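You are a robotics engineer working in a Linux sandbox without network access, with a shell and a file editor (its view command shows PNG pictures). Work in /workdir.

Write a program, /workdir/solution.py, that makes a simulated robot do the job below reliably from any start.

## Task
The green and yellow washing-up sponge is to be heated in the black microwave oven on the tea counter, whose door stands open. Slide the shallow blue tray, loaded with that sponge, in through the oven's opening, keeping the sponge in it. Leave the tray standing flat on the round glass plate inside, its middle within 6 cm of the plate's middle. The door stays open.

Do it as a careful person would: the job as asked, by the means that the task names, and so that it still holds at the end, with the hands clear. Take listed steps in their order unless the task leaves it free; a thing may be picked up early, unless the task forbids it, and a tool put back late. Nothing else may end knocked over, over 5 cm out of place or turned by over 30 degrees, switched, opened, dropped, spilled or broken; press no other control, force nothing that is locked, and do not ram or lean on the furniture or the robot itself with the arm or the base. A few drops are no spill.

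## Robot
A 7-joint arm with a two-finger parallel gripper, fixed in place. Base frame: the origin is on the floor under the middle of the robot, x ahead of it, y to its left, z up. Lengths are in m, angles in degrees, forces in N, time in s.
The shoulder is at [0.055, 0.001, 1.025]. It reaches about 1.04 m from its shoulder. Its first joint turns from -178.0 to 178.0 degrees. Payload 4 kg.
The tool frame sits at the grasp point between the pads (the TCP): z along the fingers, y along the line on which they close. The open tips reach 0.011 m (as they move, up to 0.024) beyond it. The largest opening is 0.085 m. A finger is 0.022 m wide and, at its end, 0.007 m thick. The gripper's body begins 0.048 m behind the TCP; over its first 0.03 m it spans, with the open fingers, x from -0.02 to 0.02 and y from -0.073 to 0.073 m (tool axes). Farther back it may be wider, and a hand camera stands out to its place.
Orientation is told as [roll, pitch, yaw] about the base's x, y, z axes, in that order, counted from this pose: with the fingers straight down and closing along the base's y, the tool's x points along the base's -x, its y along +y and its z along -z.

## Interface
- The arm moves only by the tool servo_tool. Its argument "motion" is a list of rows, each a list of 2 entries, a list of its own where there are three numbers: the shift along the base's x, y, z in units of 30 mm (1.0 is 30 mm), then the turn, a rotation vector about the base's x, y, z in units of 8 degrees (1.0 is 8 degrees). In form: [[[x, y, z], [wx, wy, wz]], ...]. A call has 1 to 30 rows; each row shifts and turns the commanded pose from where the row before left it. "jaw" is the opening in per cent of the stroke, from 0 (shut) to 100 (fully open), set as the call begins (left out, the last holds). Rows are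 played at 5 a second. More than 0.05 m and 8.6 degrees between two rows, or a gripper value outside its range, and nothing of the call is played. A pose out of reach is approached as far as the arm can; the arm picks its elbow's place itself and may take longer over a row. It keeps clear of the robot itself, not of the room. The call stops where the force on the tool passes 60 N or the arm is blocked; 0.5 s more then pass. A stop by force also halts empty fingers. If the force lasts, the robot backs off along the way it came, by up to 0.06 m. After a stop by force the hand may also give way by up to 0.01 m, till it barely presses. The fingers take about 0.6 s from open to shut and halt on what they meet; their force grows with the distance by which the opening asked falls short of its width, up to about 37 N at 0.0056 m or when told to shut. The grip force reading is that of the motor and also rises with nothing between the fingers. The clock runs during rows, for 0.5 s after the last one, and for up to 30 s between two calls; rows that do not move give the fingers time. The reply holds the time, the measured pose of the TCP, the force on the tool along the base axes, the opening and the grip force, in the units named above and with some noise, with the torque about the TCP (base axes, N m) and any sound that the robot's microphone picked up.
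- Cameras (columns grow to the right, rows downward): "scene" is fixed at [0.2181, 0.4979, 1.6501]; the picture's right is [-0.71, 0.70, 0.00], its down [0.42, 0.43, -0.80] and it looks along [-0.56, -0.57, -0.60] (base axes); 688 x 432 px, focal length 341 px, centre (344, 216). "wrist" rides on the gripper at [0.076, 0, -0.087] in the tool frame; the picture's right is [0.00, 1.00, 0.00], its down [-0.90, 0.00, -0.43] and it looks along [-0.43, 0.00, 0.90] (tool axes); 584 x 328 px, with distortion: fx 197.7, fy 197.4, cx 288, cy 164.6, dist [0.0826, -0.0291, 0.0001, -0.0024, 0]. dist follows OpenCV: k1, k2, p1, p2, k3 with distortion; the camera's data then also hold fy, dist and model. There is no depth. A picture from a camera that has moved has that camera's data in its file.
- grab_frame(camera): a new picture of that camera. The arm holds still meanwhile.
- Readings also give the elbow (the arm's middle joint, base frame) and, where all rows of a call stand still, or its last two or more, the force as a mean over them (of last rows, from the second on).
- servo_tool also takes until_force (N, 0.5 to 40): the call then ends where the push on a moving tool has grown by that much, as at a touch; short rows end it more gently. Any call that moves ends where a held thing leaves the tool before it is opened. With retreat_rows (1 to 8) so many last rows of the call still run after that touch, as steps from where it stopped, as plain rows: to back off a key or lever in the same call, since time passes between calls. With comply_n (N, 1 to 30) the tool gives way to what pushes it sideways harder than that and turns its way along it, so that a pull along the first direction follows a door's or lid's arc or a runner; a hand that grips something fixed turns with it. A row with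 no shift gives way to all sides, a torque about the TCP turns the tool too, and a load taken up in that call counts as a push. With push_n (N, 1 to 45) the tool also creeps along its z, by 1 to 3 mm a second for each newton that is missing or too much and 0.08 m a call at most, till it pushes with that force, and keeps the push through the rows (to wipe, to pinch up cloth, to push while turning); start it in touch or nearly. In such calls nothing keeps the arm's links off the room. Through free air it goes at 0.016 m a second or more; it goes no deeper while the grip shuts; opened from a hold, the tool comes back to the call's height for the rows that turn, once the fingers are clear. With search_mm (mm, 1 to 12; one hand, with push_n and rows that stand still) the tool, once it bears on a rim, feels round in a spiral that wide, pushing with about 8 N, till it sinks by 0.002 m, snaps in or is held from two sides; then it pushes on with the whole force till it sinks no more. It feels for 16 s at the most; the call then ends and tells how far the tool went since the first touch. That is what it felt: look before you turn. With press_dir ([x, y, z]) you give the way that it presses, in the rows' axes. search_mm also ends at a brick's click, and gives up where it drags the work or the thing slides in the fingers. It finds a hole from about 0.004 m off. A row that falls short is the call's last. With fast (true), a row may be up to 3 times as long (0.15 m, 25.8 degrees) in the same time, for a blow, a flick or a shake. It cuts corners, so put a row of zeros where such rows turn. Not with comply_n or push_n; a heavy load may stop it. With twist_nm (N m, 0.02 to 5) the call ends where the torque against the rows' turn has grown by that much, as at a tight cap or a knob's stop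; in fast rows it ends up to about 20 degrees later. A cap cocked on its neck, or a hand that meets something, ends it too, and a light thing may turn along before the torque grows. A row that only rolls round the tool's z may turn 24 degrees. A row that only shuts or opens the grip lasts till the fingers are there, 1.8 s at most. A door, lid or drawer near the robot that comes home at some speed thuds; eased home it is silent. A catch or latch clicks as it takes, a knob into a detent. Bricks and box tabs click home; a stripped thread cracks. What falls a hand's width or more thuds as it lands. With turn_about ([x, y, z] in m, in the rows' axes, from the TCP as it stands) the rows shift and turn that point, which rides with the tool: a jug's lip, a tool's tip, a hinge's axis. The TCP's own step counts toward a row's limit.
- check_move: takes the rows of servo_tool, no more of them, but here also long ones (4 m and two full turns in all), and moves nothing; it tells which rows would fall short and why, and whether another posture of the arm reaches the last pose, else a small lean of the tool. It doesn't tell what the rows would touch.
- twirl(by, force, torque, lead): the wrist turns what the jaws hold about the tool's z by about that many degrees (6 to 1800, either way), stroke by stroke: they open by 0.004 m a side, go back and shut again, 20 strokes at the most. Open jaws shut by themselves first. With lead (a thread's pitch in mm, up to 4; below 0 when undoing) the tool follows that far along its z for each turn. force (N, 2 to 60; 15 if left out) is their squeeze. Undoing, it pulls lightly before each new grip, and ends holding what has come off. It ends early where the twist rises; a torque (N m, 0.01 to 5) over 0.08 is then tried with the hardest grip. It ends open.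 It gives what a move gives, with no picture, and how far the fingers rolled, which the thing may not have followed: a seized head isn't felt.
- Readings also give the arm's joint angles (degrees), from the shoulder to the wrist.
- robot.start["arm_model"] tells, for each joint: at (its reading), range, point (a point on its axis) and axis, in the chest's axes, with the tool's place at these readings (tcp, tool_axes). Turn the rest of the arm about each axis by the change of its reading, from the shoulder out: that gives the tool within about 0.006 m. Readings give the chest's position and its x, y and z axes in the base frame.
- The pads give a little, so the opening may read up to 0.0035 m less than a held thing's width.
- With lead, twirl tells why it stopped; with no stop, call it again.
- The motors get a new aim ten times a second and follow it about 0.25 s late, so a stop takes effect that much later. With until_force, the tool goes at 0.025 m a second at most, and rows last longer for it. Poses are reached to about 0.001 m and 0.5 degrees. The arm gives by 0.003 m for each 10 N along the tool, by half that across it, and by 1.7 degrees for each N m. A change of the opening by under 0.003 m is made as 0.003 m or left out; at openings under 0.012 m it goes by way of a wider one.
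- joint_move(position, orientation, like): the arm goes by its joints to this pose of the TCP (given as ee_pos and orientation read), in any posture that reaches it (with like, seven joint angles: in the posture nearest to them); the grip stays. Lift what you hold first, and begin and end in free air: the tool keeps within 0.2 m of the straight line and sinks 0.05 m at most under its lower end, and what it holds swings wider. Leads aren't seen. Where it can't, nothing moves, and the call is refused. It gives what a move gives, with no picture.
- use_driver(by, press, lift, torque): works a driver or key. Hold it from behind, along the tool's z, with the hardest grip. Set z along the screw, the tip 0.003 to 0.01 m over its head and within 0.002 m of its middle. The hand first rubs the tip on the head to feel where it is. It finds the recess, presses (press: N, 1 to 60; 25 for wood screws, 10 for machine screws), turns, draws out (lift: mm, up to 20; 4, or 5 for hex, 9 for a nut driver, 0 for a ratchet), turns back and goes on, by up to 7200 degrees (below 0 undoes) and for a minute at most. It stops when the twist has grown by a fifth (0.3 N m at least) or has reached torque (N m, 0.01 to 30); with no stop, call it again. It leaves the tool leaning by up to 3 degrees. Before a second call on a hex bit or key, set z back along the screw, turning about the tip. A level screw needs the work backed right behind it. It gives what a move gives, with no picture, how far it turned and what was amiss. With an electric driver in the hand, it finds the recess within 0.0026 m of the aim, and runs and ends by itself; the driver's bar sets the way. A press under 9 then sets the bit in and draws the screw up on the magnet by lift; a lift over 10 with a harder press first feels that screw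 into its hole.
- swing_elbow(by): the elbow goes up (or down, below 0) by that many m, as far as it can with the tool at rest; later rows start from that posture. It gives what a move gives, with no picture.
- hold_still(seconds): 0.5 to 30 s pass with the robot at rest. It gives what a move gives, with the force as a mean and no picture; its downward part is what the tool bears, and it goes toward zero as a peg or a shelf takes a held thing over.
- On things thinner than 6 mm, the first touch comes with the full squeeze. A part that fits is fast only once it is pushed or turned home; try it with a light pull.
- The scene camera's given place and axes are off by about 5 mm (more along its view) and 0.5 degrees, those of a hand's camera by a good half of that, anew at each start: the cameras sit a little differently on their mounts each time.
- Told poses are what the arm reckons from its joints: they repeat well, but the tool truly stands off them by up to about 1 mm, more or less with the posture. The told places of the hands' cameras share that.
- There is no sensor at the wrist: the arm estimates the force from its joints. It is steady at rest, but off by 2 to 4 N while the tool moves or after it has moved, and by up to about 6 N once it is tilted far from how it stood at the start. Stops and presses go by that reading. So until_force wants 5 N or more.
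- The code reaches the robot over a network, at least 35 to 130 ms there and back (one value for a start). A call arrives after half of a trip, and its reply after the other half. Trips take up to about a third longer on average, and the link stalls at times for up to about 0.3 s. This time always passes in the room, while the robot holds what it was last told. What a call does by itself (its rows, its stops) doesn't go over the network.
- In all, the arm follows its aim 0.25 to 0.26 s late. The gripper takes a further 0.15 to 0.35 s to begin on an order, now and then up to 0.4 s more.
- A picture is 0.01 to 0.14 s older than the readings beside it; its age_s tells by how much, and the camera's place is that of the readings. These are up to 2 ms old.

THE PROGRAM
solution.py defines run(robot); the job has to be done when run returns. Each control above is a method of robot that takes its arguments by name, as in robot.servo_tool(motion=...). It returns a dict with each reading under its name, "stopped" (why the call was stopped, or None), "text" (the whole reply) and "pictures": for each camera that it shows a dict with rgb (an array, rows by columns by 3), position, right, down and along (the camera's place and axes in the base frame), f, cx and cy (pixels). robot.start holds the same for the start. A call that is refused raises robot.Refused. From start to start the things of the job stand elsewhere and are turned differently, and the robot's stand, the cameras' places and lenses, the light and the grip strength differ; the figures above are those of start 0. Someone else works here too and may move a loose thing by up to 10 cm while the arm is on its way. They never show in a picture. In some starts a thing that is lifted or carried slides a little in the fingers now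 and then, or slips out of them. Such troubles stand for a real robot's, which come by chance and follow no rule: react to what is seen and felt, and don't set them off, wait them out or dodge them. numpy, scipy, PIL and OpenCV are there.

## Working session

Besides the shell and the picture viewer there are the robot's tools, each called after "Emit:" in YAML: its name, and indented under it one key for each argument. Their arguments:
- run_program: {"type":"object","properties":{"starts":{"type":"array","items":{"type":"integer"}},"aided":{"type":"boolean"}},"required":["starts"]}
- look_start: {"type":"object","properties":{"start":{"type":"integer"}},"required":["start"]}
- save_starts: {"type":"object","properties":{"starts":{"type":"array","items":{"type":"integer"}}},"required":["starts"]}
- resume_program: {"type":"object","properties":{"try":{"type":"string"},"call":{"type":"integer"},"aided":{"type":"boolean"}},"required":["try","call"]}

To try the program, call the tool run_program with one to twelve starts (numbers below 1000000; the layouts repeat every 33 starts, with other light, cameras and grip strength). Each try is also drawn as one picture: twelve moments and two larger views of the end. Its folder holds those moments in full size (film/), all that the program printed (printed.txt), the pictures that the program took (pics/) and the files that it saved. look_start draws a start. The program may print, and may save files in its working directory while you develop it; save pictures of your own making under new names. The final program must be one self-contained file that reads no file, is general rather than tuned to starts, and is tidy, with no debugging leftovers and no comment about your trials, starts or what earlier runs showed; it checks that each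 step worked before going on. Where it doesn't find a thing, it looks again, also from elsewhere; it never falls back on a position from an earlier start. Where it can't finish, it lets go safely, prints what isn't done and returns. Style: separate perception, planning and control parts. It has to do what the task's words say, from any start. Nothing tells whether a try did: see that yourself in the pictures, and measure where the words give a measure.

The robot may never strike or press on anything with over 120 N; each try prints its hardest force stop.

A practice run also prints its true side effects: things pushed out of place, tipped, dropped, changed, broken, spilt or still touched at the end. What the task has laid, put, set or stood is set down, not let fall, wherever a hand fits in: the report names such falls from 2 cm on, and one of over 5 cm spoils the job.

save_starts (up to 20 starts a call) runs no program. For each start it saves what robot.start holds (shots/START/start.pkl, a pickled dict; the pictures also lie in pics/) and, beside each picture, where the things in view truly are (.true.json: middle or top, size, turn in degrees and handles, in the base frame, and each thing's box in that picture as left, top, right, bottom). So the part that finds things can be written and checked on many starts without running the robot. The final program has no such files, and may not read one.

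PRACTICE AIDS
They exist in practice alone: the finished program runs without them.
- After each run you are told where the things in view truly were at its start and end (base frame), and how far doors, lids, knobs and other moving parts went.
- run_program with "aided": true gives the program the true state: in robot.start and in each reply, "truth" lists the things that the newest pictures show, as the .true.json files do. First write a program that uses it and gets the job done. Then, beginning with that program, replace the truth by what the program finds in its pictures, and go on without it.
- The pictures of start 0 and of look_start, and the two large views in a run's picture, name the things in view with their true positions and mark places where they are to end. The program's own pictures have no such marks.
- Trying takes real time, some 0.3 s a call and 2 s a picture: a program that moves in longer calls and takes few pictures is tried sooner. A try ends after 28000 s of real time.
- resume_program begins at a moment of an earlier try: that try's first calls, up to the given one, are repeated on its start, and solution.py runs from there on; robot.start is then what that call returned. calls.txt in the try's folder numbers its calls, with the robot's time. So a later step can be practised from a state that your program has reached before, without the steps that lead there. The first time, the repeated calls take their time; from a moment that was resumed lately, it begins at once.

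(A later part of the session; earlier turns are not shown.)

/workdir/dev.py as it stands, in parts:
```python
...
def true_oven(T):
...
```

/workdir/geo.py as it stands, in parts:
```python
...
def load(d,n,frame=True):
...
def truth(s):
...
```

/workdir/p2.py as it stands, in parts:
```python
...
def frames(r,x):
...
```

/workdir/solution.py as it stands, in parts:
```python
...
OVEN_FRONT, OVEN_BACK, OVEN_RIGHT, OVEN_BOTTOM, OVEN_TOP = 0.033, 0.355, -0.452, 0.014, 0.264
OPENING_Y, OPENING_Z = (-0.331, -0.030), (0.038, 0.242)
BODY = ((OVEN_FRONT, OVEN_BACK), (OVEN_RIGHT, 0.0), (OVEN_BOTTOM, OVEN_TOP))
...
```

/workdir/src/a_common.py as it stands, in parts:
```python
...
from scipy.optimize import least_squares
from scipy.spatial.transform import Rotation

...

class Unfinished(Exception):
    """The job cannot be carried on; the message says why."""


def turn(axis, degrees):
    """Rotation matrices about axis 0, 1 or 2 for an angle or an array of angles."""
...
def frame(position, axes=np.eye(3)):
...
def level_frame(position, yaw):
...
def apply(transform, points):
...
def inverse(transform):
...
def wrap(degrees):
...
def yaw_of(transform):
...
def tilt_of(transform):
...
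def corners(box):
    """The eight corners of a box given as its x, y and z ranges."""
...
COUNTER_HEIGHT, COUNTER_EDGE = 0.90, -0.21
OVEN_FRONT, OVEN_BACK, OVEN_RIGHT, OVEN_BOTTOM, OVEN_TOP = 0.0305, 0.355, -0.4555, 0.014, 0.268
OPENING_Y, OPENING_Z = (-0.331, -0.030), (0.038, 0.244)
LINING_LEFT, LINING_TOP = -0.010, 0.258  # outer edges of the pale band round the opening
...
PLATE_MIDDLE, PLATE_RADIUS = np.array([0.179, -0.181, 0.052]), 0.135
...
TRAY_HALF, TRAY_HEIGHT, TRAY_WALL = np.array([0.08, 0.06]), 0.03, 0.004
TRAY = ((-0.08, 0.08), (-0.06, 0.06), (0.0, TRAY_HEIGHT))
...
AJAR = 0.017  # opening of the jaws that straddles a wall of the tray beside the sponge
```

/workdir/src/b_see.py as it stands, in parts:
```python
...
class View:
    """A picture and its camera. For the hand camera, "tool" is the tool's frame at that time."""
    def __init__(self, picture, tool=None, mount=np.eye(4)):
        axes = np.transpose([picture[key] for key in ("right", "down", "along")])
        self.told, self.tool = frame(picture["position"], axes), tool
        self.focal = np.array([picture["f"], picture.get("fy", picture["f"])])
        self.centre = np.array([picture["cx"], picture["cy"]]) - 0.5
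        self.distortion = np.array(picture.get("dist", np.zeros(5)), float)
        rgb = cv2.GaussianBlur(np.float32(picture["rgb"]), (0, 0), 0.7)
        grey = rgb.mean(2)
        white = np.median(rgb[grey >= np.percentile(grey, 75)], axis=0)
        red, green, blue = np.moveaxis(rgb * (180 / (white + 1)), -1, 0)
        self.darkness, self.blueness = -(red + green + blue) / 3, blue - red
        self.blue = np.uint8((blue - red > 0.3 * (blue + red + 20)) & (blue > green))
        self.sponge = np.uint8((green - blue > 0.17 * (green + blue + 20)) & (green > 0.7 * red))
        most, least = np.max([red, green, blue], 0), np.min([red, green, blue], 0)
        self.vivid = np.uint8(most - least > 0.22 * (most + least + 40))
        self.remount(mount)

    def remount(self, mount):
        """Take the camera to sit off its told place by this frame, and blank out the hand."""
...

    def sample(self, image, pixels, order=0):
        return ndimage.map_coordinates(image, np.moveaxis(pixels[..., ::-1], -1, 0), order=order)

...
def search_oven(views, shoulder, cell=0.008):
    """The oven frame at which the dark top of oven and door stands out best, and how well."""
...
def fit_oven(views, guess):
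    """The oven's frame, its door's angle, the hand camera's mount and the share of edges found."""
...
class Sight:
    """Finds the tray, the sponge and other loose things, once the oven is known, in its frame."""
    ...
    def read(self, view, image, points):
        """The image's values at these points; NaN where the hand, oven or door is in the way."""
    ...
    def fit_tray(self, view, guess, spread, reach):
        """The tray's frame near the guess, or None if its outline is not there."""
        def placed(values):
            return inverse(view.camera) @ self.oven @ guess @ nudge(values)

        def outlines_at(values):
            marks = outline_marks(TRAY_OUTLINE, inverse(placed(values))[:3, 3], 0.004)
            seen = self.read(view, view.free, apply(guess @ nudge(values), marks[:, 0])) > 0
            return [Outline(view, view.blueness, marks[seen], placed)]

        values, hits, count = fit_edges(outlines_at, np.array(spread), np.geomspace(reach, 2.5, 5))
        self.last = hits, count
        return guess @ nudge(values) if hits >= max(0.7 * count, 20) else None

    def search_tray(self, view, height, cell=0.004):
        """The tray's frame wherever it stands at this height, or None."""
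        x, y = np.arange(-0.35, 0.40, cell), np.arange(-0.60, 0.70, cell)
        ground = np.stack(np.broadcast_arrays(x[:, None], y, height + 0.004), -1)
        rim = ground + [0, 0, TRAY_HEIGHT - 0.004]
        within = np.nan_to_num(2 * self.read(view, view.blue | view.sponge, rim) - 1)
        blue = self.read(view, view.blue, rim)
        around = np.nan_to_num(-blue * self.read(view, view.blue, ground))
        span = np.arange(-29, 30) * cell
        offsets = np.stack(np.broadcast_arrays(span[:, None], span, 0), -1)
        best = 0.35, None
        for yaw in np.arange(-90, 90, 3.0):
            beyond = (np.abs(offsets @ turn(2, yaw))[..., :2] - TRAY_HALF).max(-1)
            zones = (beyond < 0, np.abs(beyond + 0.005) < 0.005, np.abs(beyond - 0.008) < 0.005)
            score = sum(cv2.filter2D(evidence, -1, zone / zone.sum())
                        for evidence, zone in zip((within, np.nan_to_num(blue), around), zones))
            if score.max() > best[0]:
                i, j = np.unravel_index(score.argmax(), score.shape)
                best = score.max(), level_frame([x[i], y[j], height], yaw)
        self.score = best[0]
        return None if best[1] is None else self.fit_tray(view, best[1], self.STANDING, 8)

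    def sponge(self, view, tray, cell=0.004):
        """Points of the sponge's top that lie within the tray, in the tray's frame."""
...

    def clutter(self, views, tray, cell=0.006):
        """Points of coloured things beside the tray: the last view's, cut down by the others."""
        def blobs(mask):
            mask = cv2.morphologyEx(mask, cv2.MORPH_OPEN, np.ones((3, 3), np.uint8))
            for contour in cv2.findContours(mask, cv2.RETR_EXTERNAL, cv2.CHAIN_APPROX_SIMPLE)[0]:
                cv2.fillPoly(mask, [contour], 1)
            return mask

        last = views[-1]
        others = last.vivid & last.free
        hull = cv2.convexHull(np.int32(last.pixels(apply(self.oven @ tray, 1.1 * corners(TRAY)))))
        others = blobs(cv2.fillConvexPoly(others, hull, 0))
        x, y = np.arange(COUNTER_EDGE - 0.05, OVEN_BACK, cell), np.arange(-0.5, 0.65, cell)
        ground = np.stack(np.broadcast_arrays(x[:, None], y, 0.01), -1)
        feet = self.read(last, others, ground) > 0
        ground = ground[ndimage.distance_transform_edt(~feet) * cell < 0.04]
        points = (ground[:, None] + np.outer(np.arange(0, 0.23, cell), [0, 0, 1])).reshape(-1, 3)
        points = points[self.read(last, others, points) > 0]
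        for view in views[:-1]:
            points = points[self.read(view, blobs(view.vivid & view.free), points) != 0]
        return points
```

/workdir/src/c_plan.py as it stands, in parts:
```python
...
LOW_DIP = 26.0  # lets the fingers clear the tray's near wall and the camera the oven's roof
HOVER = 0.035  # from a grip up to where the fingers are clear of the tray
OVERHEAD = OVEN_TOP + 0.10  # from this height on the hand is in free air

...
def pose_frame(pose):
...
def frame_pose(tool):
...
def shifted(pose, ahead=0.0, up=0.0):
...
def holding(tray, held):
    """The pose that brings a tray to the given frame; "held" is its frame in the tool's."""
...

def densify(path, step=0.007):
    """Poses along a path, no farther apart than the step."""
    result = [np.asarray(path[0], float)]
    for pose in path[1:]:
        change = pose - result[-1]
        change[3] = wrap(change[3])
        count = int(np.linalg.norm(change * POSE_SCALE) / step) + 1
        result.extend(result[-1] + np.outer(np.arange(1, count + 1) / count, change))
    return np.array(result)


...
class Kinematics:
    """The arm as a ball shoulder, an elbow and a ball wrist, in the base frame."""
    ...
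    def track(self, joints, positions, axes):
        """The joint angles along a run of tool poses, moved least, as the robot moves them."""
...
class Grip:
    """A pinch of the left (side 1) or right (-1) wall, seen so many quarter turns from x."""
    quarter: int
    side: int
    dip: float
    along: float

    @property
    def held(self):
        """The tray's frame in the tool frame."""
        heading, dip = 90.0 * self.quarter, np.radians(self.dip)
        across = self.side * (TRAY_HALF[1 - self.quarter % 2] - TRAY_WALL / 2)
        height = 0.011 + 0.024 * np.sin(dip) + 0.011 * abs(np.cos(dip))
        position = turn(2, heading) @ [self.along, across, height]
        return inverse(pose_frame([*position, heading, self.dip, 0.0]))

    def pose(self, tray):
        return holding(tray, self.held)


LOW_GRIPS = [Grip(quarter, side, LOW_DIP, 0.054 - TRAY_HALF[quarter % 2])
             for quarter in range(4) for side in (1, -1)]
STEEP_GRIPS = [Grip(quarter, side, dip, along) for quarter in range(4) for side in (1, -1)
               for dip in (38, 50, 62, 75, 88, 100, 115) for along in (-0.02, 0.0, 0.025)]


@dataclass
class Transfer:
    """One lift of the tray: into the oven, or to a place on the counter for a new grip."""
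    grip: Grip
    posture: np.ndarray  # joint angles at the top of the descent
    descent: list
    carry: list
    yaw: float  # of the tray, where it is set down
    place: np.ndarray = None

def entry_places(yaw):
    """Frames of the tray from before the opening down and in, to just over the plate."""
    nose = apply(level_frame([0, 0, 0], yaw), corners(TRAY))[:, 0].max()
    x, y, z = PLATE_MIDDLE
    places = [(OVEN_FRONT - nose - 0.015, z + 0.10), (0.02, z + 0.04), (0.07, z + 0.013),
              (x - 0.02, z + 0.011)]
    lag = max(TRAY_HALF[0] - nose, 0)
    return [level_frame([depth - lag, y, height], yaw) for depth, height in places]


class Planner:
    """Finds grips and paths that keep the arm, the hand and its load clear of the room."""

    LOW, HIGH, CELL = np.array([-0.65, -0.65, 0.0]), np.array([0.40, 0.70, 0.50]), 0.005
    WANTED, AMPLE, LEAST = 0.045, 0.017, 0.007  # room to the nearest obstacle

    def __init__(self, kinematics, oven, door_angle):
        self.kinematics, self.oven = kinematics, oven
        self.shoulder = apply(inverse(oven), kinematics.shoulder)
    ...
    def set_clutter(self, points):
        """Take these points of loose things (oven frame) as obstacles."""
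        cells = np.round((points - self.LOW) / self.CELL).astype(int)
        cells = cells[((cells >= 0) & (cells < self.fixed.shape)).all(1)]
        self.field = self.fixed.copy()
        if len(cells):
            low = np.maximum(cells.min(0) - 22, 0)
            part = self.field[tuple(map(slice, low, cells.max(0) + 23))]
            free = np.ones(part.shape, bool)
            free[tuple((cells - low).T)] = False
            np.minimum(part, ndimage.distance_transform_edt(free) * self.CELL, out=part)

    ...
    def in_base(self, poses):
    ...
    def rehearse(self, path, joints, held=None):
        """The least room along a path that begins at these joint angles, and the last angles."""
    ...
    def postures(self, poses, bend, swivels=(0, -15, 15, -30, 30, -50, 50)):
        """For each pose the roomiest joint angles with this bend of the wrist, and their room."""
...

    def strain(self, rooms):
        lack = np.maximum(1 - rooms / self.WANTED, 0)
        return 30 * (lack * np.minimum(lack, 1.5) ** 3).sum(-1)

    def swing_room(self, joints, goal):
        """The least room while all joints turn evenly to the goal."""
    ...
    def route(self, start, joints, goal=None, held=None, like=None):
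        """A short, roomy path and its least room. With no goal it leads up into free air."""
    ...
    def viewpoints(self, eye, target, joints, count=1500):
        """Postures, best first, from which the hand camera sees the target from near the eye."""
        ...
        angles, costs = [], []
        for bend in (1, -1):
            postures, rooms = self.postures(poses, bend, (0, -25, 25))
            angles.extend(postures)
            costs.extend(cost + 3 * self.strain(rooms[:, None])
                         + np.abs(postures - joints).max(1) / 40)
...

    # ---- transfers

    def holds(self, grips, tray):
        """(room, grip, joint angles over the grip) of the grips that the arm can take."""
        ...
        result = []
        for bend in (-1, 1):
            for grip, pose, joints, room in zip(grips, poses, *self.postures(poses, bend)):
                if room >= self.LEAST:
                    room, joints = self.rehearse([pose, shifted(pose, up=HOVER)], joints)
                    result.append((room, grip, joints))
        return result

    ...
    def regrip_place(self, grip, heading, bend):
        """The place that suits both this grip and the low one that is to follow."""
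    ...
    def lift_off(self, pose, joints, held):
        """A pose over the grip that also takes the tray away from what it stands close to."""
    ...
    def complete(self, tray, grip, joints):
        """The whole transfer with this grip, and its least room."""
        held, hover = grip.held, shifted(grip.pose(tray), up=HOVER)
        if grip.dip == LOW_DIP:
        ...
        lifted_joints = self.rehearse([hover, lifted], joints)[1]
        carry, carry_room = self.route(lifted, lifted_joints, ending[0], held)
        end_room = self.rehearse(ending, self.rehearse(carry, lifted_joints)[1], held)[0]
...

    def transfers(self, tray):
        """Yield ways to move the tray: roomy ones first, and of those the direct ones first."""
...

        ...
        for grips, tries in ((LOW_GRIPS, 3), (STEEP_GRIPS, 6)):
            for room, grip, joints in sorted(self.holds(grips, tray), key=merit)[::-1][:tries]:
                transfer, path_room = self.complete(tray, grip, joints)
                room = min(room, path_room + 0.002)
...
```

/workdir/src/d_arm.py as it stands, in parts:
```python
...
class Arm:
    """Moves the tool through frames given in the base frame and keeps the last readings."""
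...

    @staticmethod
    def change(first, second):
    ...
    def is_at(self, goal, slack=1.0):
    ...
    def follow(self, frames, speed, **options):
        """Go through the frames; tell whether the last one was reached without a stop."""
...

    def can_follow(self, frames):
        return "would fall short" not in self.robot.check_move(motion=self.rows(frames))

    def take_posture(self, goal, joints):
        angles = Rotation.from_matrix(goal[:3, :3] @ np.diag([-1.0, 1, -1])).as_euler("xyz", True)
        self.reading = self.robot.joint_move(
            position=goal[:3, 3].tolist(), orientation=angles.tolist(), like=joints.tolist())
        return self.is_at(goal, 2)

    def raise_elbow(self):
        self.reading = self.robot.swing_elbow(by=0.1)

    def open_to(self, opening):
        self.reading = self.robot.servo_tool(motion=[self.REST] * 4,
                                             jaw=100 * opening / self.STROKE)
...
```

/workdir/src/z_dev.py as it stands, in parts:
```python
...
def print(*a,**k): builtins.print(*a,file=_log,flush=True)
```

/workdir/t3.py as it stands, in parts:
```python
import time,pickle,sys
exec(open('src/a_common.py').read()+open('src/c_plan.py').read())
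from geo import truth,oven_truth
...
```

```bash
cd /workdir && python - <<'EOF'
s=open('src/a_common.py').read()
s=s.replace("(0.038, 0.244)","(0.038, 0.242)")
s=s.replace('''class Unfinished(Exception):
    """The job cannot be carried on; the message says why."""


''','')
open('src/a_common.py','w').write(s)

s=open('src/b_see.py').read()
s=s.replace('''        red, green, blue = np.moveaxis(rgb * (180 / (white + 1)), -1, 0)
''','''        self.rgb = rgb * (180 / (white + 1))
        red, green, blue = np.moveaxis(self.rgb, -1, 0)
''')
a=s.index('        most, least =');b=s.index('        self.remount(mount)');s=s[:a]+s[b:]
s=s.replace('''    def sample(self, image, pixels, order=0):''','''    def rays(self, pixels):
        flat = cv2.undistortPoints(((pixels - self.centre) / self.focal).reshape(-1, 1, 2),
                                   np.eye(3), self.distortion).reshape(pixels.shape)
        return flat @ self.camera[:3, :2].T + self.camera[:3, 2]

    def sample(self, image, pixels, order=0):''')
s=s.replace("        self.last = hits, count\n","").replace("        self.score = best[0]\n","").replace("best = 0.35, None","best = 0.8, None")
a=s.index('    def clutter(self')
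s=s[:a]+'''    def find_tray(self, view):
        """The frame of the tray, on the counter or on the plate, or None."""
        trays = (self.search_tray(view, height) for height in (0.0, PLATE_MIDDLE[2]))
        return next((tray for tray in trays if tray is not None), None)

    def clutter(self, views, tray):
        """Points of the other things on the counter, from edges matched between close views."""
        first, heights = views[0], np.arange(-0.02, 0.25, 0.005)
        edges = cv2.Canny(np.uint8(np.clip(first.rgb, 0, 255)), 30, 60) & first.free
        cover = first.pixels(apply(self.oven @ tray, 1.12 * corners(TRAY)))
        cv2.fillConvexPoly(edges, cv2.convexHull(np.int32(cover)), 0)
        patch = np.array(list(itertools.product((0, -2, 2, -4, 4), repeat=2)))
        eye = apply(inverse(self.oven), first.camera[:3, 3])
        pixels = np.argwhere(edges)[:, None, ::-1] + patch
        rays = first.rays(pixels) @ self.oven[:3, :3]
        rays /= np.minimum(rays[..., 2:], -0.1)
        feet = eye + rays[:, 0] * (0.005 - eye[2])
        wanted = (self.read(first, first.free, feet) > 0) & (feet[:, 0] > COUNTER_EDGE + 0.01)
        pixels, rays = pixels[wanted], rays[wanted]

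        def colours(view, pixels):
            values = cv2.remap(view.rgb, np.float32(pixels), None, cv2.INTER_LINEAR)
            return values - 0.7 * values.mean(1, keepdims=True)

        own = colours(first, pixels)
        costs = np.array([
            np.mean([np.abs(colours(view, view.pixels(points)) - own).mean((1, 2))
                     for view in views[1:]], 0)
            for points in (apply(self.oven, eye + rays * (height - eye[2])) for height in heights)])
        points = eye + rays[:, 0] * (heights[costs.argmin(0), None] - eye[2])
        contrast = np.minimum(own.std(1).mean(1), costs[heights < 0.011].min(0))
        points = points[(costs.min(0) < 0.4 * contrast) & (points[:, 2] < heights[-2])]
        return points[KDTree(points).query_ball_point(points, 0.012, return_length=True) >= 6]
'''
open('src/b_see.py','w').write(s)
s=open('src/a_common.py').read().replace('from scipy.spatial.transform','from scipy.spatial import KDTree\nfrom scipy.spatial.transform');open('src/a_common.py','w').write(s)

s=open('src/c_plan.py').read()
s=s.replace('''        return holding(tray, self.held)

''','''        return holding(tray, self.held)

    def spares(self, sponge):
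        """Whether the inner finger passes by these points of the sponge (tray frame)."""
        points = apply(self.held, sponge)
        return np.sum((np.abs(points[:, 1]) < 0.014) & (np.linalg.norm(points, axis=1) < 0.03)) < 3

    def way_out(self, tray):
        """Poses from the grip to where the hand is clear of the tray, and out of the oven."""
        pose = self.pose(tray)
        if not is_inside(tray):
            return [pose, shifted(pose, up=HOVER)]
        steps = ((0, 0, 0), (0, 0.010, 2), (0.015, 0.022, 9), (0.08, 0.026, 9), (0.11, 0.034, 4),
                 (max(pose[0] + 0.05, 0.12), 0.07, 0))
        return [shifted(pose, -back, up) - [0, 0, 0, 0, flatter, 0] for back, up, flatter in steps]

''')
s=s.replace('''def densify(''','''def is_inside(tray):
    x, y, z = tray[:3, 3]
    return x > OVEN_FRONT and OPENING_Y[0] < y < OPENING_Y[1] and z < OPENING_Z[1]


def densify(''')
s=s.replace('''        """Take these points of loose things (oven frame) as obstacles."""''','''        """Take these points of loose things, and all that is below them, as obstacles."""''')
s=s.replace("low = np.maximum(cells.min(0) - 22, 0)","low = np.maximum(cells.min(0) - 22, 0) * [1, 1, 0]")
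s=s.replace('''            free[tuple((cells - low).T)] = False
''','''            for x, y, z in cells - low:
                free[x, y, :z + 1] = False
''')
s=s.replace("room, joints = self.rehearse([pose, shifted(pose, up=HOVER)], joints)","room, joints = self.rehearse(grip.way_out(tray), joints)")
s=s.replace("for grip, pose, joints, room in zip(grips, poses, *self.postures(poses, bend)):","for grip, joints, room in zip(grips, *self.postures(poses, bend)):")
a=s.index('        held, hover = grip.held');b=s.index('        carry, carry_room =')
s=s[:a]+'''        held, way_out = grip.held, grip.way_out(tray)
        pose, hover = way_out[0], way_out[-1]
        if grip.dip == LOW_DIP:
            place, yaw = None, -90.0 * grip.quarter
            ending = [grip.pose(spot) for spot in entry_places(yaw, tray)]
        else:
            place = self.regrip_place(grip, hover[3], np.sign(joints[5]))
            yaw, ending = yaw_of(place), grip.way_out(place)[::-1]
        lifted = shifted(pose, up=GLIDE) if is_inside(tray) else self.lift_off(pose, joints, held)
        lifted_joints = self.rehearse([*way_out[::-1], lifted], joints)[1]
'''+s[b:]
a=s.index('def entry_places');b=s.index('class Planner')
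s=s[:a]+'''def entry_places(yaw, tray):
    """The frames that the tray has yet to pass: down before the opening, in and over the plate."""
    nose = apply(level_frame([0, 0, 0], yaw), corners(TRAY))[:, 0].max()
    x, y, z = PLATE_MIDDLE
    lag = max(TRAY_HALF[0] - nose, 0)
    places = [level_frame([depth - lag, y, z + height], yaw) for depth, height in (
        (-0.065, 0.10), (0.02, 0.04), (0.07, GLIDE + 0.002), (x - 0.02, GLIDE))]
    return places[-1:] if is_inside(tray) else places


'''+s[b:]
s=s.replace("OVERHEAD = OVEN_TOP + 0.10 ","GLIDE = 0.011  # of the tray over the plate, on its way in\nOVERHEAD = OVEN_TOP + 0.096 ")
s=s.replace("def transfers(self, tray):","def transfers(self, tray, sponge):")
s=s.replace('''            for room, grip, joints in sorted(self.holds(grips, tray), key=merit)[::-1][:tries]:
''','''            holds = [hold for hold in self.holds(grips, tray) if hold[1].spares(sponge)]
            for room, grip, joints in sorted(holds, key=merit, reverse=True)[:tries]:
''')
s=s.replace('''    def strain(self, rooms):''','''    def strain(self, rooms):
        """A cost that grows steeply as the rooms along the last axis shrink."""''')
s=s.replace('''    # ---- transfers
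''','''    def sidesteps(self, pose, joints):
        """Two roomy poses close by, at right angles, for pictures that give depth."""
        steps = [pose + np.r_[turn(2, angle) @ [0.06, 0, 0], 0, 0, 0] for angle in range(0, 360, 45)]
        rooms = np.array([self.rehearse([pose, step], joints)[0] for step in steps])
        best = np.minimum(rooms, np.roll(rooms, 2)).argmax()
        return steps[best], steps[best - 2]

    # ---- transfers
''')
open('src/c_plan.py','w').write(s)

s=open('src/d_arm.py').read()
a=s.index('    @property\n    def branch');b=s.index('    @staticmethod')
s=s[:a]+'''    @property
    def pinches_wall(self):
        return 0.3 * TRAY_WALL < self.reading["gripper_width"] < 2 * TRAY_WALL

'''+s[b:]
a=s.index('    def can_follow');b=s.index('    def open_to')
s=s[:a]+'''    def take_posture(self, goal, joints):
        """Go by the joints; tell whether the goal was reached."""
        angles = Rotation.from_matrix(goal[:3, :3] @ np.diag([-1.0, 1, -1])).as_euler("xyz", True)
        try:
            self.reading = self.robot.joint_move(
                position=goal[:3, 3].tolist(), orientation=angles.tolist(), like=joints.tolist())
        except self.robot.Refused:
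            return False
        return self.is_at(goal, 2)

'''+s[b:]
open('src/d_arm.py','w').write(s)
EOF
cat > src/e_job.py <<'EOF'


class Setback(Exception):
    """A step did not work; the job goes on with a new look from above."""


class Unfinished(Exception):
    """The job cannot be carried on; the message says why."""


def displacement(first, second):
    """How far any corner of the tray lies apart between two of its frames."""
    return np.linalg.norm(apply(first, corners(TRAY)) - apply(second, corners(TRAY)), axis=1).max()


def off_plate(tray):
    return np.linalg.norm(tray[:2, 3] - PLATE_MIDDLE[:2])


class Job:
    """The steps of the job, each checked before the next."""

    BRISK, CAREFUL, CREEP = 0.12, 0.05, 0.025  # speeds in m/s
    OVERVIEW = np.array([0.0, -5, 0, 75, 0, 56, 0])  # a posture high over everything
    BEARINGS = (-170, 45)  # of that posture; farther left it comes near the mast
    # (eye, target) in the oven frame: before the oven, beside its door, and farther off.
    LOOKOUTS = np.array([[(-0.17, -0.18, 0.37), (0.04, -0.20, 0.15)],
                         [(-0.17, 0.07, 0.40), (-0.06, 0.17, 0.0)],
                         [(-0.05, 0.15, 0.40), (0.10, 0.22, 0.0)],
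                         [(-0.20, 0.25, 0.40), (-0.06, 0.42, 0.0)]])

    def __init__(self, robot):
        self.arm, self.kinematics = Arm(robot), Kinematics(robot.start)
        self.mount = np.eye(4)
        self.oven = self.sight = self.planner = None
        self.tray = None  # its frame, where it last stood
        self.sponge = None  # points of it, in the tray's frame
        self.grip = None
        self.held = None  # the tray's frame in the tool's, while it is held

    def do(self):
        self.find_oven()
        trouble, lost = "", True
        for _ in range(8):
            try:
                if lost:
                    self.find_tray()
                if not self.is_done():
                    self.transfer()
                if self.is_done():
                    return self.rise()
                lost = False
            except Setback as setback:
                trouble, lost = setback, True
                self.let_go()
        raise Unfinished(f"the tray could not be brought there ({trouble})")

    def is_done(self):
        if len(self.sponge) < 40:
            raise Setback("the sponge is not seen in the tray")
        return off_plate(self.tray) < 0.05 and tilt_of(self.tray) < 3

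    # ---- moving

    @property
    def tool(self):
        return inverse(self.oven) @ self.arm.tool

    @property
    def pose(self):
        return frame_pose(self.tool)

    def move(self, path, speed, **options):
        poses = densify([self.pose, *path], 0.03)[1:]
        return self.arm.follow([self.oven @ pose_frame(pose) for pose in poses], speed, **options)

    def room(self, path):
        return self.planner.rehearse([self.pose, *path], self.arm.joints, self.held)[0]

    def rise(self):
        if self.pose[2] < OVERHEAD - 0.01:
            self.move(self.planner.route(self.pose, self.arm.joints)[0], self.BRISK)

    def bearing(self, point):
        x, y, _ = point - self.kinematics.shoulder
        return np.degrees(np.arctan2(y, x))

    def swing(self, joints):
        clear = self.planner is None or self.planner.swing_room(self.arm.joints, joints) > 0.015
        return clear and self.arm.take_posture(self.kinematics.tool(joints), joints)

    def take_overview(self, bearing):
        return self.swing(np.r_[np.clip(wrap(bearing), *self.BEARINGS), self.OVERVIEW[1:]])

    def take_posture(self, joints):
        """Swing to these joint angles, if need be by way of the high posture."""
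        return self.swing(joints) or (self.take_overview(self.bearing(self.oven[:3, 3]))
                                      and self.swing(joints))

    def take_lookout(self, eye, target):
        return any(map(self.take_posture, self.planner.viewpoints(eye, target, self.arm.joints)))

    # ---- looking

    def look(self):
        picture = self.arm.picture("wrist")
        return View(picture, self.arm.tool, self.mount)

    def adopt_oven(self, views, guess):
        """Fit the oven to the views, and take it as known if it fits."""
        oven, door_angle, mount, share = fit_oven(views, guess)
        if share > 0.55:
            self.oven, self.mount, self.sight = oven, mount, Sight(oven, door_angle)
            self.planner = Planner(self.kinematics, oven, door_angle)
        return share > 0.55

    def find_oven(self):
        above = self.arm.tool
        above[2, 3] = max(above[2, 3], COUNTER_HEIGHT + OVEN_TOP + 0.072)
        self.arm.follow([above], self.BRISK)
        if not self.arm.is_at(above, 4):
            raise Unfinished("the hand could not be raised for a look round")
        self.arm.open_to(AJAR)
        shoulder, views = self.kinematics.shoulder, []
        for sweep in (0, -45, 45, -90, 90, -135, 135):
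            bearing = self.bearing(above[:3, 3]) + sweep
            if not self.take_overview(bearing):
                continue
            views.append(self.look())
            guess, _ = search_oven([View(self.arm.picture("scene")), *views], shoulder)
            if self.take_overview(self.bearing(apply(guess, PLATE_MIDDLE))):
                views.append(self.look())
            guess, score = search_oven(views[-2:], shoulder)
            if score > 0.2 and self.adopt_oven(views, guess):
                close = [self.look() for spot in self.LOOKOUTS[:2] if self.take_lookout(*spot)]
                if close and self.adopt_oven(views + close, self.oven):
                    return
        raise Unfinished("the open oven was not found")

    def find_tray(self):
        """Look for the tray from here and then from elsewhere, and map the things around it."""
        for spot in (None, *self.LOOKOUTS):
            if spot is not None and not self.take_lookout(*spot):
                continue
            view = self.look()
            tray = self.sight.find_tray(view)
            if tray is not None and not is_inside(tray) and not self.sight.is_central(view, tray):
                offset = [-0.11, -0.08 * (tray[1, 3] > 0), 0.40]
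                if self.take_lookout(tray[:3, 3] + offset, tray[:3, 3]):
                    view = self.look()
                    tray = self.sight.find_tray(view)
            if tray is not None:
                break
        else:
            raise Unfinished("the tray was not found")
        self.tray, self.sponge = tray, self.sight.sponge(view, tray)
        views = [view]
        for step in self.planner.sidesteps(self.pose, self.arm.joints):
            self.move([step], self.BRISK)
            views.append(self.look())
        self.planner.set_clutter(self.sight.clutter(views, tray))

    def confirm_tray(self, expected, leeway):
        """Measure the standing tray anew; it has to be within the leeway of its expected frame."""
        view = self.look()
        tray = self.sight.fit_tray(view, expected, Sight.STANDING, 16)
        if tray is None or displacement(tray, expected) > leeway:
            raise Setback("the tray is not where it was expected")
        self.tray = tray
        return view

    def measure_hold(self):
        """Measure how the tray sits in the fingers; return how far it has slid there."""
        if not self.arm.pinches_wall:
            raise Setback("the tray slipped out of the fingers")
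        view = self.look()
        tray = self.sight.fit_tray(view, self.tool @ self.held, Sight.HELD, 28)
        if tray is None:
            raise Setback("the tray is not seen in the hand as it should be")
        self.held = inverse(self.tool) @ tray
        return np.linalg.norm((inverse(self.held) - inverse(self.grip.held))[:3, 3])

    # ---- handling the tray

    def transfer(self):
        """Lift the tray once: into the oven, or to where it can be gripped for that."""
        transfer = self.reach_for_tray()
        self.pick_up(transfer.carry[0])
        self.carry(transfer.carry[1:])
        if transfer.place is None:
            place = self.slide_in(transfer.yaw)
        else:
            place = transfer.place
        self.measure_hold()
        self.set_down(place)
        view = self.confirm_tray(place, 0.03)
        if is_inside(place):
            self.sponge = self.sight.sponge(view, self.tray)

    def reach_for_tray(self):
        """Plan a transfer and bring the hand to its first pose, just clear of the tray."""
        self.rise()
        for transfer in self.planner.transfers(self.tray, self.sponge):
            if self.take_posture(transfer.posture) and self.room(transfer.descent) > 0.004:
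                self.grip = transfer.grip
                if not self.move(transfer.descent, self.BRISK):
                    raise Setback("the hand was stopped on its way to the tray")
                return transfer
        raise Setback("no grip on the tray has room")

    def pick_up(self, lifted):
        """Pinch the tray and lift it to this pose; take it anew if it slides or slips."""
        planned = self.tray
        for tries_left in reversed(range(4)):
            self.confirm_tray(planned, 0.012)
            way_in = self.grip.way_out(self.tray)[::-1]
            if self.move(way_in, self.CREEP, until_force=10):
                self.arm.open_to(0)
                if self.arm.pinches_wall:
                    self.held = self.grip.held
                    if (self.move([lifted], self.CAREFUL) and self.arm.pinches_wall
                            and self.measure_hold() < (0.004 if tries_left > 1 else 0.008)):
                        return
            self.set_down(self.tray)
        raise Setback("the tray does not stay in the fingers")

    def carry(self, path):
        if self.room(path) < 0.004:
            path, room = self.planner.route(self.pose, self.arm.joints, path[-1], self.held)
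            if room < 0:
                raise Setback("there is no room to carry the tray")
        if not self.move(path, self.BRISK):
            raise Setback("the tray was stopped or lost on its way")

    def slide_in(self, yaw):
        """Pass the tray level through the opening; return its place on the plate below it."""
        places = entry_places(yaw, self.tool @ self.held)
        for part, speed, options in ((places[1:2], self.CAREFUL, {}),
                                     (places[-2:], self.CREEP, {"until_force": 10})):
            slide = self.measure_hold()
            path = [holding(place, self.held) for place in part]
            if slide > 0.014 or self.room(path) < 0.002:
                raise Setback("the tray has slid too far in the fingers to pass the opening")
            if path and not self.move(path, speed, **options):
                break
        tray = self.tool @ self.held
        if off_plate(tray) > 0.045:
            raise Setback("the tray was stopped or lost in the opening")
        return level_frame([*tray[:2, 3], PLATE_MIDDLE[2]], yaw_of(tray))

    def set_down(self, place):
        """Lower the tray, if it is still held, till it stands; open the jaws and draw them away."""
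        if self.arm.pinches_wall:
            goal = shifted(holding(place, self.held), up=-0.0015)
            for force in (6, 12):
                self.move([goal], 0.6 * self.CREEP, until_force=force)
                if self.pose[2] < goal[2] + 0.004:
                    break
        self.held = None
        self.arm.open_to(AJAR)
        way_out = self.grip.way_out(place)[1:]
        if not self.move(way_out, self.CREEP, until_force=12):
            self.move([shifted(self.pose, ahead=-0.01), way_out[-1]], self.CREEP)

    def let_go(self):
        """Put a held tray on the nearest safe place, and bring the hand up into free air."""
        if self.held is not None:
            tray = self.tool @ self.held
            if tray[0, 3] > OVEN_FRONT + 0.03 and is_inside(tray):
                self.set_down(level_frame([*tray[:2, 3], PLATE_MIDDLE[2]], yaw_of(tray)))
            elif self.arm.pinches_wall:
                place = self.tray if tray[1, 3] > 0 else self.planner.regrip_place(
                    self.grip, self.pose[3], np.sign(self.arm.joints[5]))
                over = shifted(holding(place, self.held), up=HOVER)
                path, _ = self.planner.route(self.pose, self.arm.joints, over, self.held)
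                self.move(path, self.CAREFUL)
                self.set_down(place)
            else:
                self.held = None
                self.arm.open_to(AJAR)
        if self.planner is not None:
            self.rise()


def run(robot):
    job = Job(robot)
    try:
        job.do()
    except (Unfinished, robot.Refused) as reason:
        print(f"Not done: the tray with the sponge does not stand on the oven's plate: {reason}.")
        job.let_go()
    else:
        print(f"Done: the tray stands {100 * off_plate(job.tray):.1f} cm from the plate's middle.")
EOF
python - <<'EOF'
s=open('/workdir/src/b_see.py').read()
s=s.replace('''    def clutter(self, views, tray):''','''    def is_central(self, view, tray):
        """Whether the view shows the whole tray and what stands around it."""
        around = view.pixels(apply(self.oven @ tray, corners(TRAY) * [1.8, 2.4, 2]))
        return ((around > 0).all() and (around < view.free.shape[::-1]).all()
                and (self.read(view, view.free, apply(tray, corners(TRAY)[1::2])) > 0).sum() >= 3)

    def clutter(self, views, tray):''')
open('/workdir/src/b_see.py','w').write(s)
s=open('/workdir/src/z_dev.py').read()
s+='''
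import time as _t
def _wrap(cls,name,show=None):
    f=getattr(cls,name)
    def g(self,*a,**k):
        t=_t.time()
        try: r=f(self,*a,**k)
        except Exception as e: print('!!',name,type(e).__name__,e);raise
        print('>>',name,'%.1fs'%(_t.time()-t),show(self,r,a) if show else '');return r
    setattr(cls,name,g)
def _err(job,f):
    t=job.arm.robot.truth.get('ticket tray');s='at %s yaw %.1f tilt %.1f'%(f[:3,3],yaw_of(f),tilt_of(f))
    if t: s+=' ERR %s %.1f true tilt %s'%(((apply(inverse(job.oven@f),t['centre'])-[0,0,.015])*1000).round(1),wrap(2*(yaw_of(job.oven@f)-t['yaw']))/2,t['tilt'])
    return s
_wrap(Job,'adopt_oven',lambda j,r,a:(r,r and (j.oven[:3,3],round(yaw_of(j.oven),2),j.mount[:3,3],'plate',apply(j.oven,PLATE_MIDDLE))))
_wrap(Job,'find_tray',lambda j,r,a:(_err(j,j.tray),len(j.sponge)))
_wrap(Job,'confirm_tray',lambda j,r,a:_err(j,j.tray))
_wrap(Job,'measure_hold',lambda j,r,a:'slide %.1f %s %s'%(r*1000,Rotation.from_matrix((inverse(j.grip.held)@j.held)[:3,:3]).as_rotvec(degrees=True).round(1),_err(j,j.tool@j.held)))
_wrap(Job,'reach_for_tray',lambda j,r,a:r.grip)
_wrap(Job,'room',lambda j,r,a:round(r,4))
_wrap(Job,'is_done',lambda j,r,a:(r,len(j.sponge)))
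for _n in 'pick_up carry slide_in set_down let_go'.split(): _wrap(Job,_n)
_wrap(Sight,'clutter',lambda j,r,a:(np.save('clutter.npy',r),len(r)))
'''
open('/workdir/src/z_dev.py','w').write(s)
EOF
cat > build.sh <<'EOF'
#!/bin/sh
cd /workdir; cat src/a_common.py src/b_see.py src/c_plan.py src/d_arm.py src/e_job.py $@ > solution.py; python -m py_compile solution.py; python -m pyflakes solution.py 2>/dev/null
EOF
chmod +x build.sh; ./build.sh src/z_dev.py; cat > p9.py <<'EOF'
from dev import *
from geo import truth
for s in (1,5,10,32):
    D=pickle.load(open(f'shots/{s}/start.pkl','rb'));K=Kinematics(D);P=Planner(K,true_oven(truth(s)),100)
    for g in LOW_GRIPS[:4]:
        pl=entry_places(-90*g.quarter,np.eye(4));t=pl[-1].copy();t[2,3]=.052
        for path,held in (([g.pose(p) for p in pl],g.held),(g.way_out(t),None)):
            q,_=P.postures(np.array(path[:1]),-1);poses=densify(path);Q=K.track(q[0],*P.in_base(poses));print(P.rooms(poses,Q,held).min(0).round(3),end=' ')
        print(s,g.quarter,g.side)
EOF
python p9.py
```

```text
[0.009 0.227 0.057 0.062 0.011 0.024] [0.01  0.194 0.049 0.087 0.033] 1 0 1
[0.009 0.227 0.119 0.069 0.011 0.046] [0.01  0.194 0.117 0.129 0.055] 1 0 -1
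[0.005 0.227 0.039 0.067 0.011 0.024] [0.005 0.194 0.033 0.084 0.033] 1 1 1
[0.004 0.227 0.105 0.078 0.011 0.053] [0.004 0.194 0.104 0.138 0.061] 1 1 -1
[0.009 0.227 0.061 0.06  0.011 0.087] [ 0.01   0.194  0.056 -0.008  0.087] 5 0 1
[0.009 0.227 0.108 0.047 0.011 0.063] [ 0.01   0.194  0.125 -0.013  0.066] 5 0 -1
[0.005 0.227 0.042 0.056 0.011 0.084] [ 0.005  0.194  0.037 -0.016  0.084] 5 1 1
[0.004 0.227 0.104 0.04  0.011 0.053] [ 0.004  0.194  0.111 -0.013  0.056] 5 1 -1
[0.009 0.227 0.059 0.067 0.011 0.086] [0.01  0.194 0.056 0.048 0.086] 10 0 1
[0.009 0.227 0.119 0.074 0.011 0.061] [0.01  0.194 0.125 0.021 0.067] 10 0 -1
[0.005 0.227 0.04  0.071 0.011 0.083] [0.005 0.194 0.037 0.053 0.084] 10 1 1
[0.004 0.227 0.107 0.08  0.011 0.053] [0.004 0.194 0.111 0.019 0.058] 10 1 -1
[0.009 0.227 0.053 0.099 0.011 0.081] [0.01  0.194 0.053 0.152 0.088] 32 0 1
[0.009 0.227 0.122 0.044 0.011 0.037] [0.01  0.194 0.122 0.11  0.045] 32 0 -1
[0.005 0.227 0.034 0.11  0.011 0.091] [0.005 0.194 0.034 0.162 0.091] 32 1 1
[0.004 0.227 0.108 0.038 0.011 0.032] [0.004 0.194 0.108 0.106 0.04 ] 32 1 -1
```

```bash
cd /workdir && sed -i 's/(max(pose\[0\] + 0.05, 0.12), 0.07, 0))/(max(pose[0] + 0.03, 0.12), 0.07, -4))/' src/c_plan.py && ./build.sh src/z_dev.py && cat > p9.py <<'EOF'
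from dev import *
from geo import truth
for s in (5,24,27,7):
    D=pickle.load(open(f'shots/{s}/start.pkl','rb'));K=Kinematics(D);P=Planner(K,true_oven(truth(s)),100)
    for g in LOW_GRIPS[:2]:
        pl=entry_places(-90*g.quarter,np.eye(4));t=pl[-1].copy();t[2,3]=.052;path=g.way_out(t)
        q,_=P.postures(np.array(path[:1]),-1);print(s,np.round([P.rooms(path[k],P.rehearse(path[:k+1],q[0])[1])[3] for k in range(len(path))],3))
EOF
python p9.py
```

```text
[0.009 0.227 0.057 0.062 0.011 0.024] [0.01  0.194 0.049 0.092 0.056] 1 0 1
[0.009 0.227 0.119 0.069 0.011 0.046] [0.01  0.194 0.117 0.13  0.075] 1 0 -1
[0.005 0.227 0.039 0.067 0.011 0.024] [0.005 0.194 0.033 0.09  0.055] 1 1 1
[0.004 0.227 0.105 0.078 0.011 0.053] [0.004 0.194 0.104 0.14  0.081] 1 1 -1
[0.009 0.227 0.061 0.06  0.011 0.087] [0.01  0.194 0.056 0.    0.087] 5 0 1
[0.009 0.227 0.108 0.047 0.011 0.063] [ 0.01   0.194  0.125 -0.013  0.08 ] 5 0 -1
[0.005 0.227 0.042 0.056 0.011 0.084] [ 0.005  0.194  0.037 -0.006  0.084] 5 1 1
[0.004 0.227 0.104 0.04  0.011 0.053] [ 0.004  0.194  0.111 -0.013  0.071] 5 1 -1
[0.009 0.227 0.059 0.067 0.011 0.086] [0.01  0.194 0.056 0.055 0.086] 10 0 1
[0.009 0.227 0.119 0.074 0.011 0.061] [0.01  0.194 0.125 0.025 0.083] 10 0 -1
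[0.005 0.227 0.04  0.071 0.011 0.083] [0.005 0.194 0.037 0.06  0.084] 10 1 1
[0.004 0.227 0.107 0.08  0.011 0.053] [0.004 0.194 0.111 0.022 0.075] 10 1 -1
[0.009 0.227 0.053 0.099 0.011 0.081] [0.01  0.194 0.053 0.156 0.094] 32 0 1
[0.009 0.227 0.122 0.044 0.011 0.037] [0.01  0.194 0.122 0.116 0.065] 32 0 -1
[0.005 0.227 0.034 0.11  0.011 0.091] [0.005 0.194 0.034 0.165 0.091] 32 1 1
[0.004 0.227 0.108 0.038 0.011 0.032] [0.004 0.194 0.108 0.112 0.061] 32 1 -1
```

Emit:
run_program:
  starts: [8,1,24,2]
  aided: true

```text
start 8: the program ran to its end; ended at 129 s after 59 calls; force stops 0; side effects: none; picture: runs/008_start8/film.png
truly, at the start (base frame, m): ticket tray middle [0.313, -0.525, 0.915], turned -94.0 degrees; microwave plate top [0.015, -0.779, 0.952], turned 176.0 degrees; microwave door middle [0.235, -0.442, 1.041], turned to 100.0 degrees (shut 0.0, open 100.0); counter sponge middle [0.313, -0.525, 0.92]; mug middle [0.461, -0.556, 0.947], turned 176.0 degrees; mug middle [0.6, -0.565, 0.947], turned 176.0 degrees
truly, at the end (base frame, m): ticket tray middle [0.015, -0.757, 0.967], turned -94.0 degrees; microwave power dial middle [-0.192, -0.571, 1.094], turned to 180.0 degrees (shut 0.0, open 180.0); microwave timer dial middle [-0.192, -0.571, 0.997], turned to -0.0 degrees (shut 0.0, open 300.0); counter sponge middle [0.017, -0.759, 0.972]; microwave door middle [0.235, -0.442, 1.041], turned to 100.0 degrees (shut 0.0, open 100.0); microwave turntable middle [0.015, -0.779, 0.948], turned to -0.2 degrees (shut 0.0, open 90.0)
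truly, parts that move: microwave door turns from 0 (shut) to 100 (open) degrees: 100 at the start, 100 to 100 on the way, 100 at the end; microwave power dial turns from 0 (shut) to 180 (open) degrees: 180 at the start, 180 to 180 on the way, 180 at the end; microwave timer dial turns from 0 (shut) to 300 (open) degrees: -0 at the start, -0 to -0 on the way, -0 at the end; microwave turntable turns from 0 (shut) to 90 (open) degrees: 0 at the start, -0.2 to 0 on the way, -0.2 at the end

start 1: the program ran to its end; ended at 145 s after 59 calls; force stops 0; side effects: ticket tray was lifted, not slid; ticket tray was let fall 4 cm into its place; picture: runs/008_start1/film.png
truly, at the start (base frame, m): ticket tray middle [0.512, -0.18, 0.915], turned -50.0 degrees; microwave plate top [0.486, -0.615, 0.952], turned -140.0 degrees; microwave power dial middle [0.192, -0.612, 1.094], turned to 180.0 degrees (shut 0.0, open 180.0); microwave timer dial middle [0.192, -0.612, 0.997], turned to -0.0 degrees (shut 0.0, open 300.0); microwave door middle [0.407, -0.221, 1.041], turned to 100.0 degrees (shut 0.0, open 100.0)
truly, at the end (base frame, m): ticket tray middle [0.246, -0.451, 0.915], turned -19.0 degrees; microwave door middle [0.407, -0.221, 1.041], turned to 100.0 degrees (shut 0.0, open 100.0); mug middle [0.639, -0.098, 0.947], turned -140.0 degrees; mug middle [0.746, -0.007, 0.947], turned -140.0 degrees
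truly, parts that move: microwave power dial turns from 0 (shut) to 180 (open) degrees: 180 at the start, 180 to 180 on the way, 180 at the end; microwave timer dial turns from 0 (shut) to 300 (open) degrees: -0 at the start, -0 to -0 on the way, -0 at the end; microwave door turns from 0 (shut) to 100 (open) degrees: 100 at the start, 100 to 100 on the way, 100 at the end; microwave turntable turns from 0 (shut) to 90 (open) degrees: 0 at the start, 0 to 0 on the way, 0 at the end

start 24: the program ran to its end; ended at 131 s after 52 calls; force stops 0; side effects: none; picture: runs/008_start24/film.png
truly, at the start (base frame, m): ticket tray middle [0.015, 0.706, 0.915], turned 44.0 degrees; microwave door middle [0.06, 0.548, 1.041], turned to 100.0 degrees (shut 0.0, open 100.0); microwave power dial middle [0.465, 0.36, 1.094], turned to 180.0 degrees (shut 0.0, open 180.0); microwave timer dial middle [0.465, 0.36, 0.997], turned to -0.0 degrees (shut 0.0, open 300.0); counter sponge middle [0.015, 0.706, 0.92]
truly, at the end (base frame, m): ticket tray middle [0.435, 0.637, 0.967], turned 45.0 degrees; microwave power dial middle [0.465, 0.36, 1.094], turned to 180.0 degrees (shut 0.0, open 180.0); microwave timer dial middle [0.465, 0.36, 0.997], turned to -0.0 degrees (shut 0.0, open 300.0); microwave door middle [0.06, 0.548, 1.041], turned to 100.0 degrees (shut 0.0, open 100.0); microwave turntable middle [0.448, 0.653, 0.948], turned to 0.0 degrees (shut 0.0, open 90.0)
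truly, parts that move: microwave door turns from 0 (shut) to 100 (open) degrees: 100 at the start, 100 to 100 on the way, 100 at the end; microwave power dial turns from 0 (shut) to 180 (open) degrees: 180 at the start, 180 to 180 on the way, 180 at the end; microwave timer dial turns from 0 (shut) to 300 (open) degrees: -0 at the start, -0 to -0 on the way, -0 at the end; microwave turntable turns from 0 (shut) to 90 (open) degrees: 0 at the start, 0 to 0 on the way, 0 at the end

start 2: the program ran to its end; ended at 283 s after 134 calls; force stops 0; side effects: none; picture: runs/008_start2/film.png
truly, at the start (base frame, m): ticket tray middle [0.572, -0.221, 0.915], turned -48.0 degrees; microwave plate top [0.5, -0.653, 0.952], turned -138.0 degrees; microwave door middle [0.412, -0.261, 1.041], turned to 100.0 degrees (shut 0.0, open 100.0); counter sponge middle [0.572, -0.221, 0.92]; mug middle [0.697, -0.135, 0.947], turned -138.0 degrees
truly, at the end (base frame, m): ticket tray middle [0.478, -0.64, 0.967], turned -46.0 degrees; microwave door middle [0.412, -0.261, 1.041], turned to 100.0 degrees (shut 0.0, open 100.0); microwave power dial middle [0.207, -0.658, 1.094], turned to 180.0 degrees (shut 0.0, open 180.0); counter sponge middle [0.479, -0.611, 0.972]; microwave turntable middle [0.5, -0.653, 0.948], turned to 0.3 degrees (shut 0.0, open 90.0); lid middle [0.756, -0.5, 1.11], turned -48.0 degrees; microwave timer dial middle [0.207, -0.658, 0.997], turned to -0.0 degrees (shut 0.0, open 300.0)
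truly, parts that move: microwave door turns from 0 (shut) to 100 (open) degrees: 100 at the start, 100 to 100 on the way, 100 at the end; microwave power dial turns from 0 (shut) to 180 (open) degrees: 180 at the start, 180 to 180 on the way, 180 at the end; microwave timer dial turns from 0 (shut) to 300 (open) degrees: -0 at the start, -0 to -0 on the way, -0 at the end; kettle switch turns from 0 (shut) to 14 (open) degrees: 0 at the start, 0 to 0 on the way, 0 at the end; microwave turntable turns from 0 (shut) to 90 (open) degrees: 0 at the start, 0 to 0.3 on the way, 0.3 at the end
```

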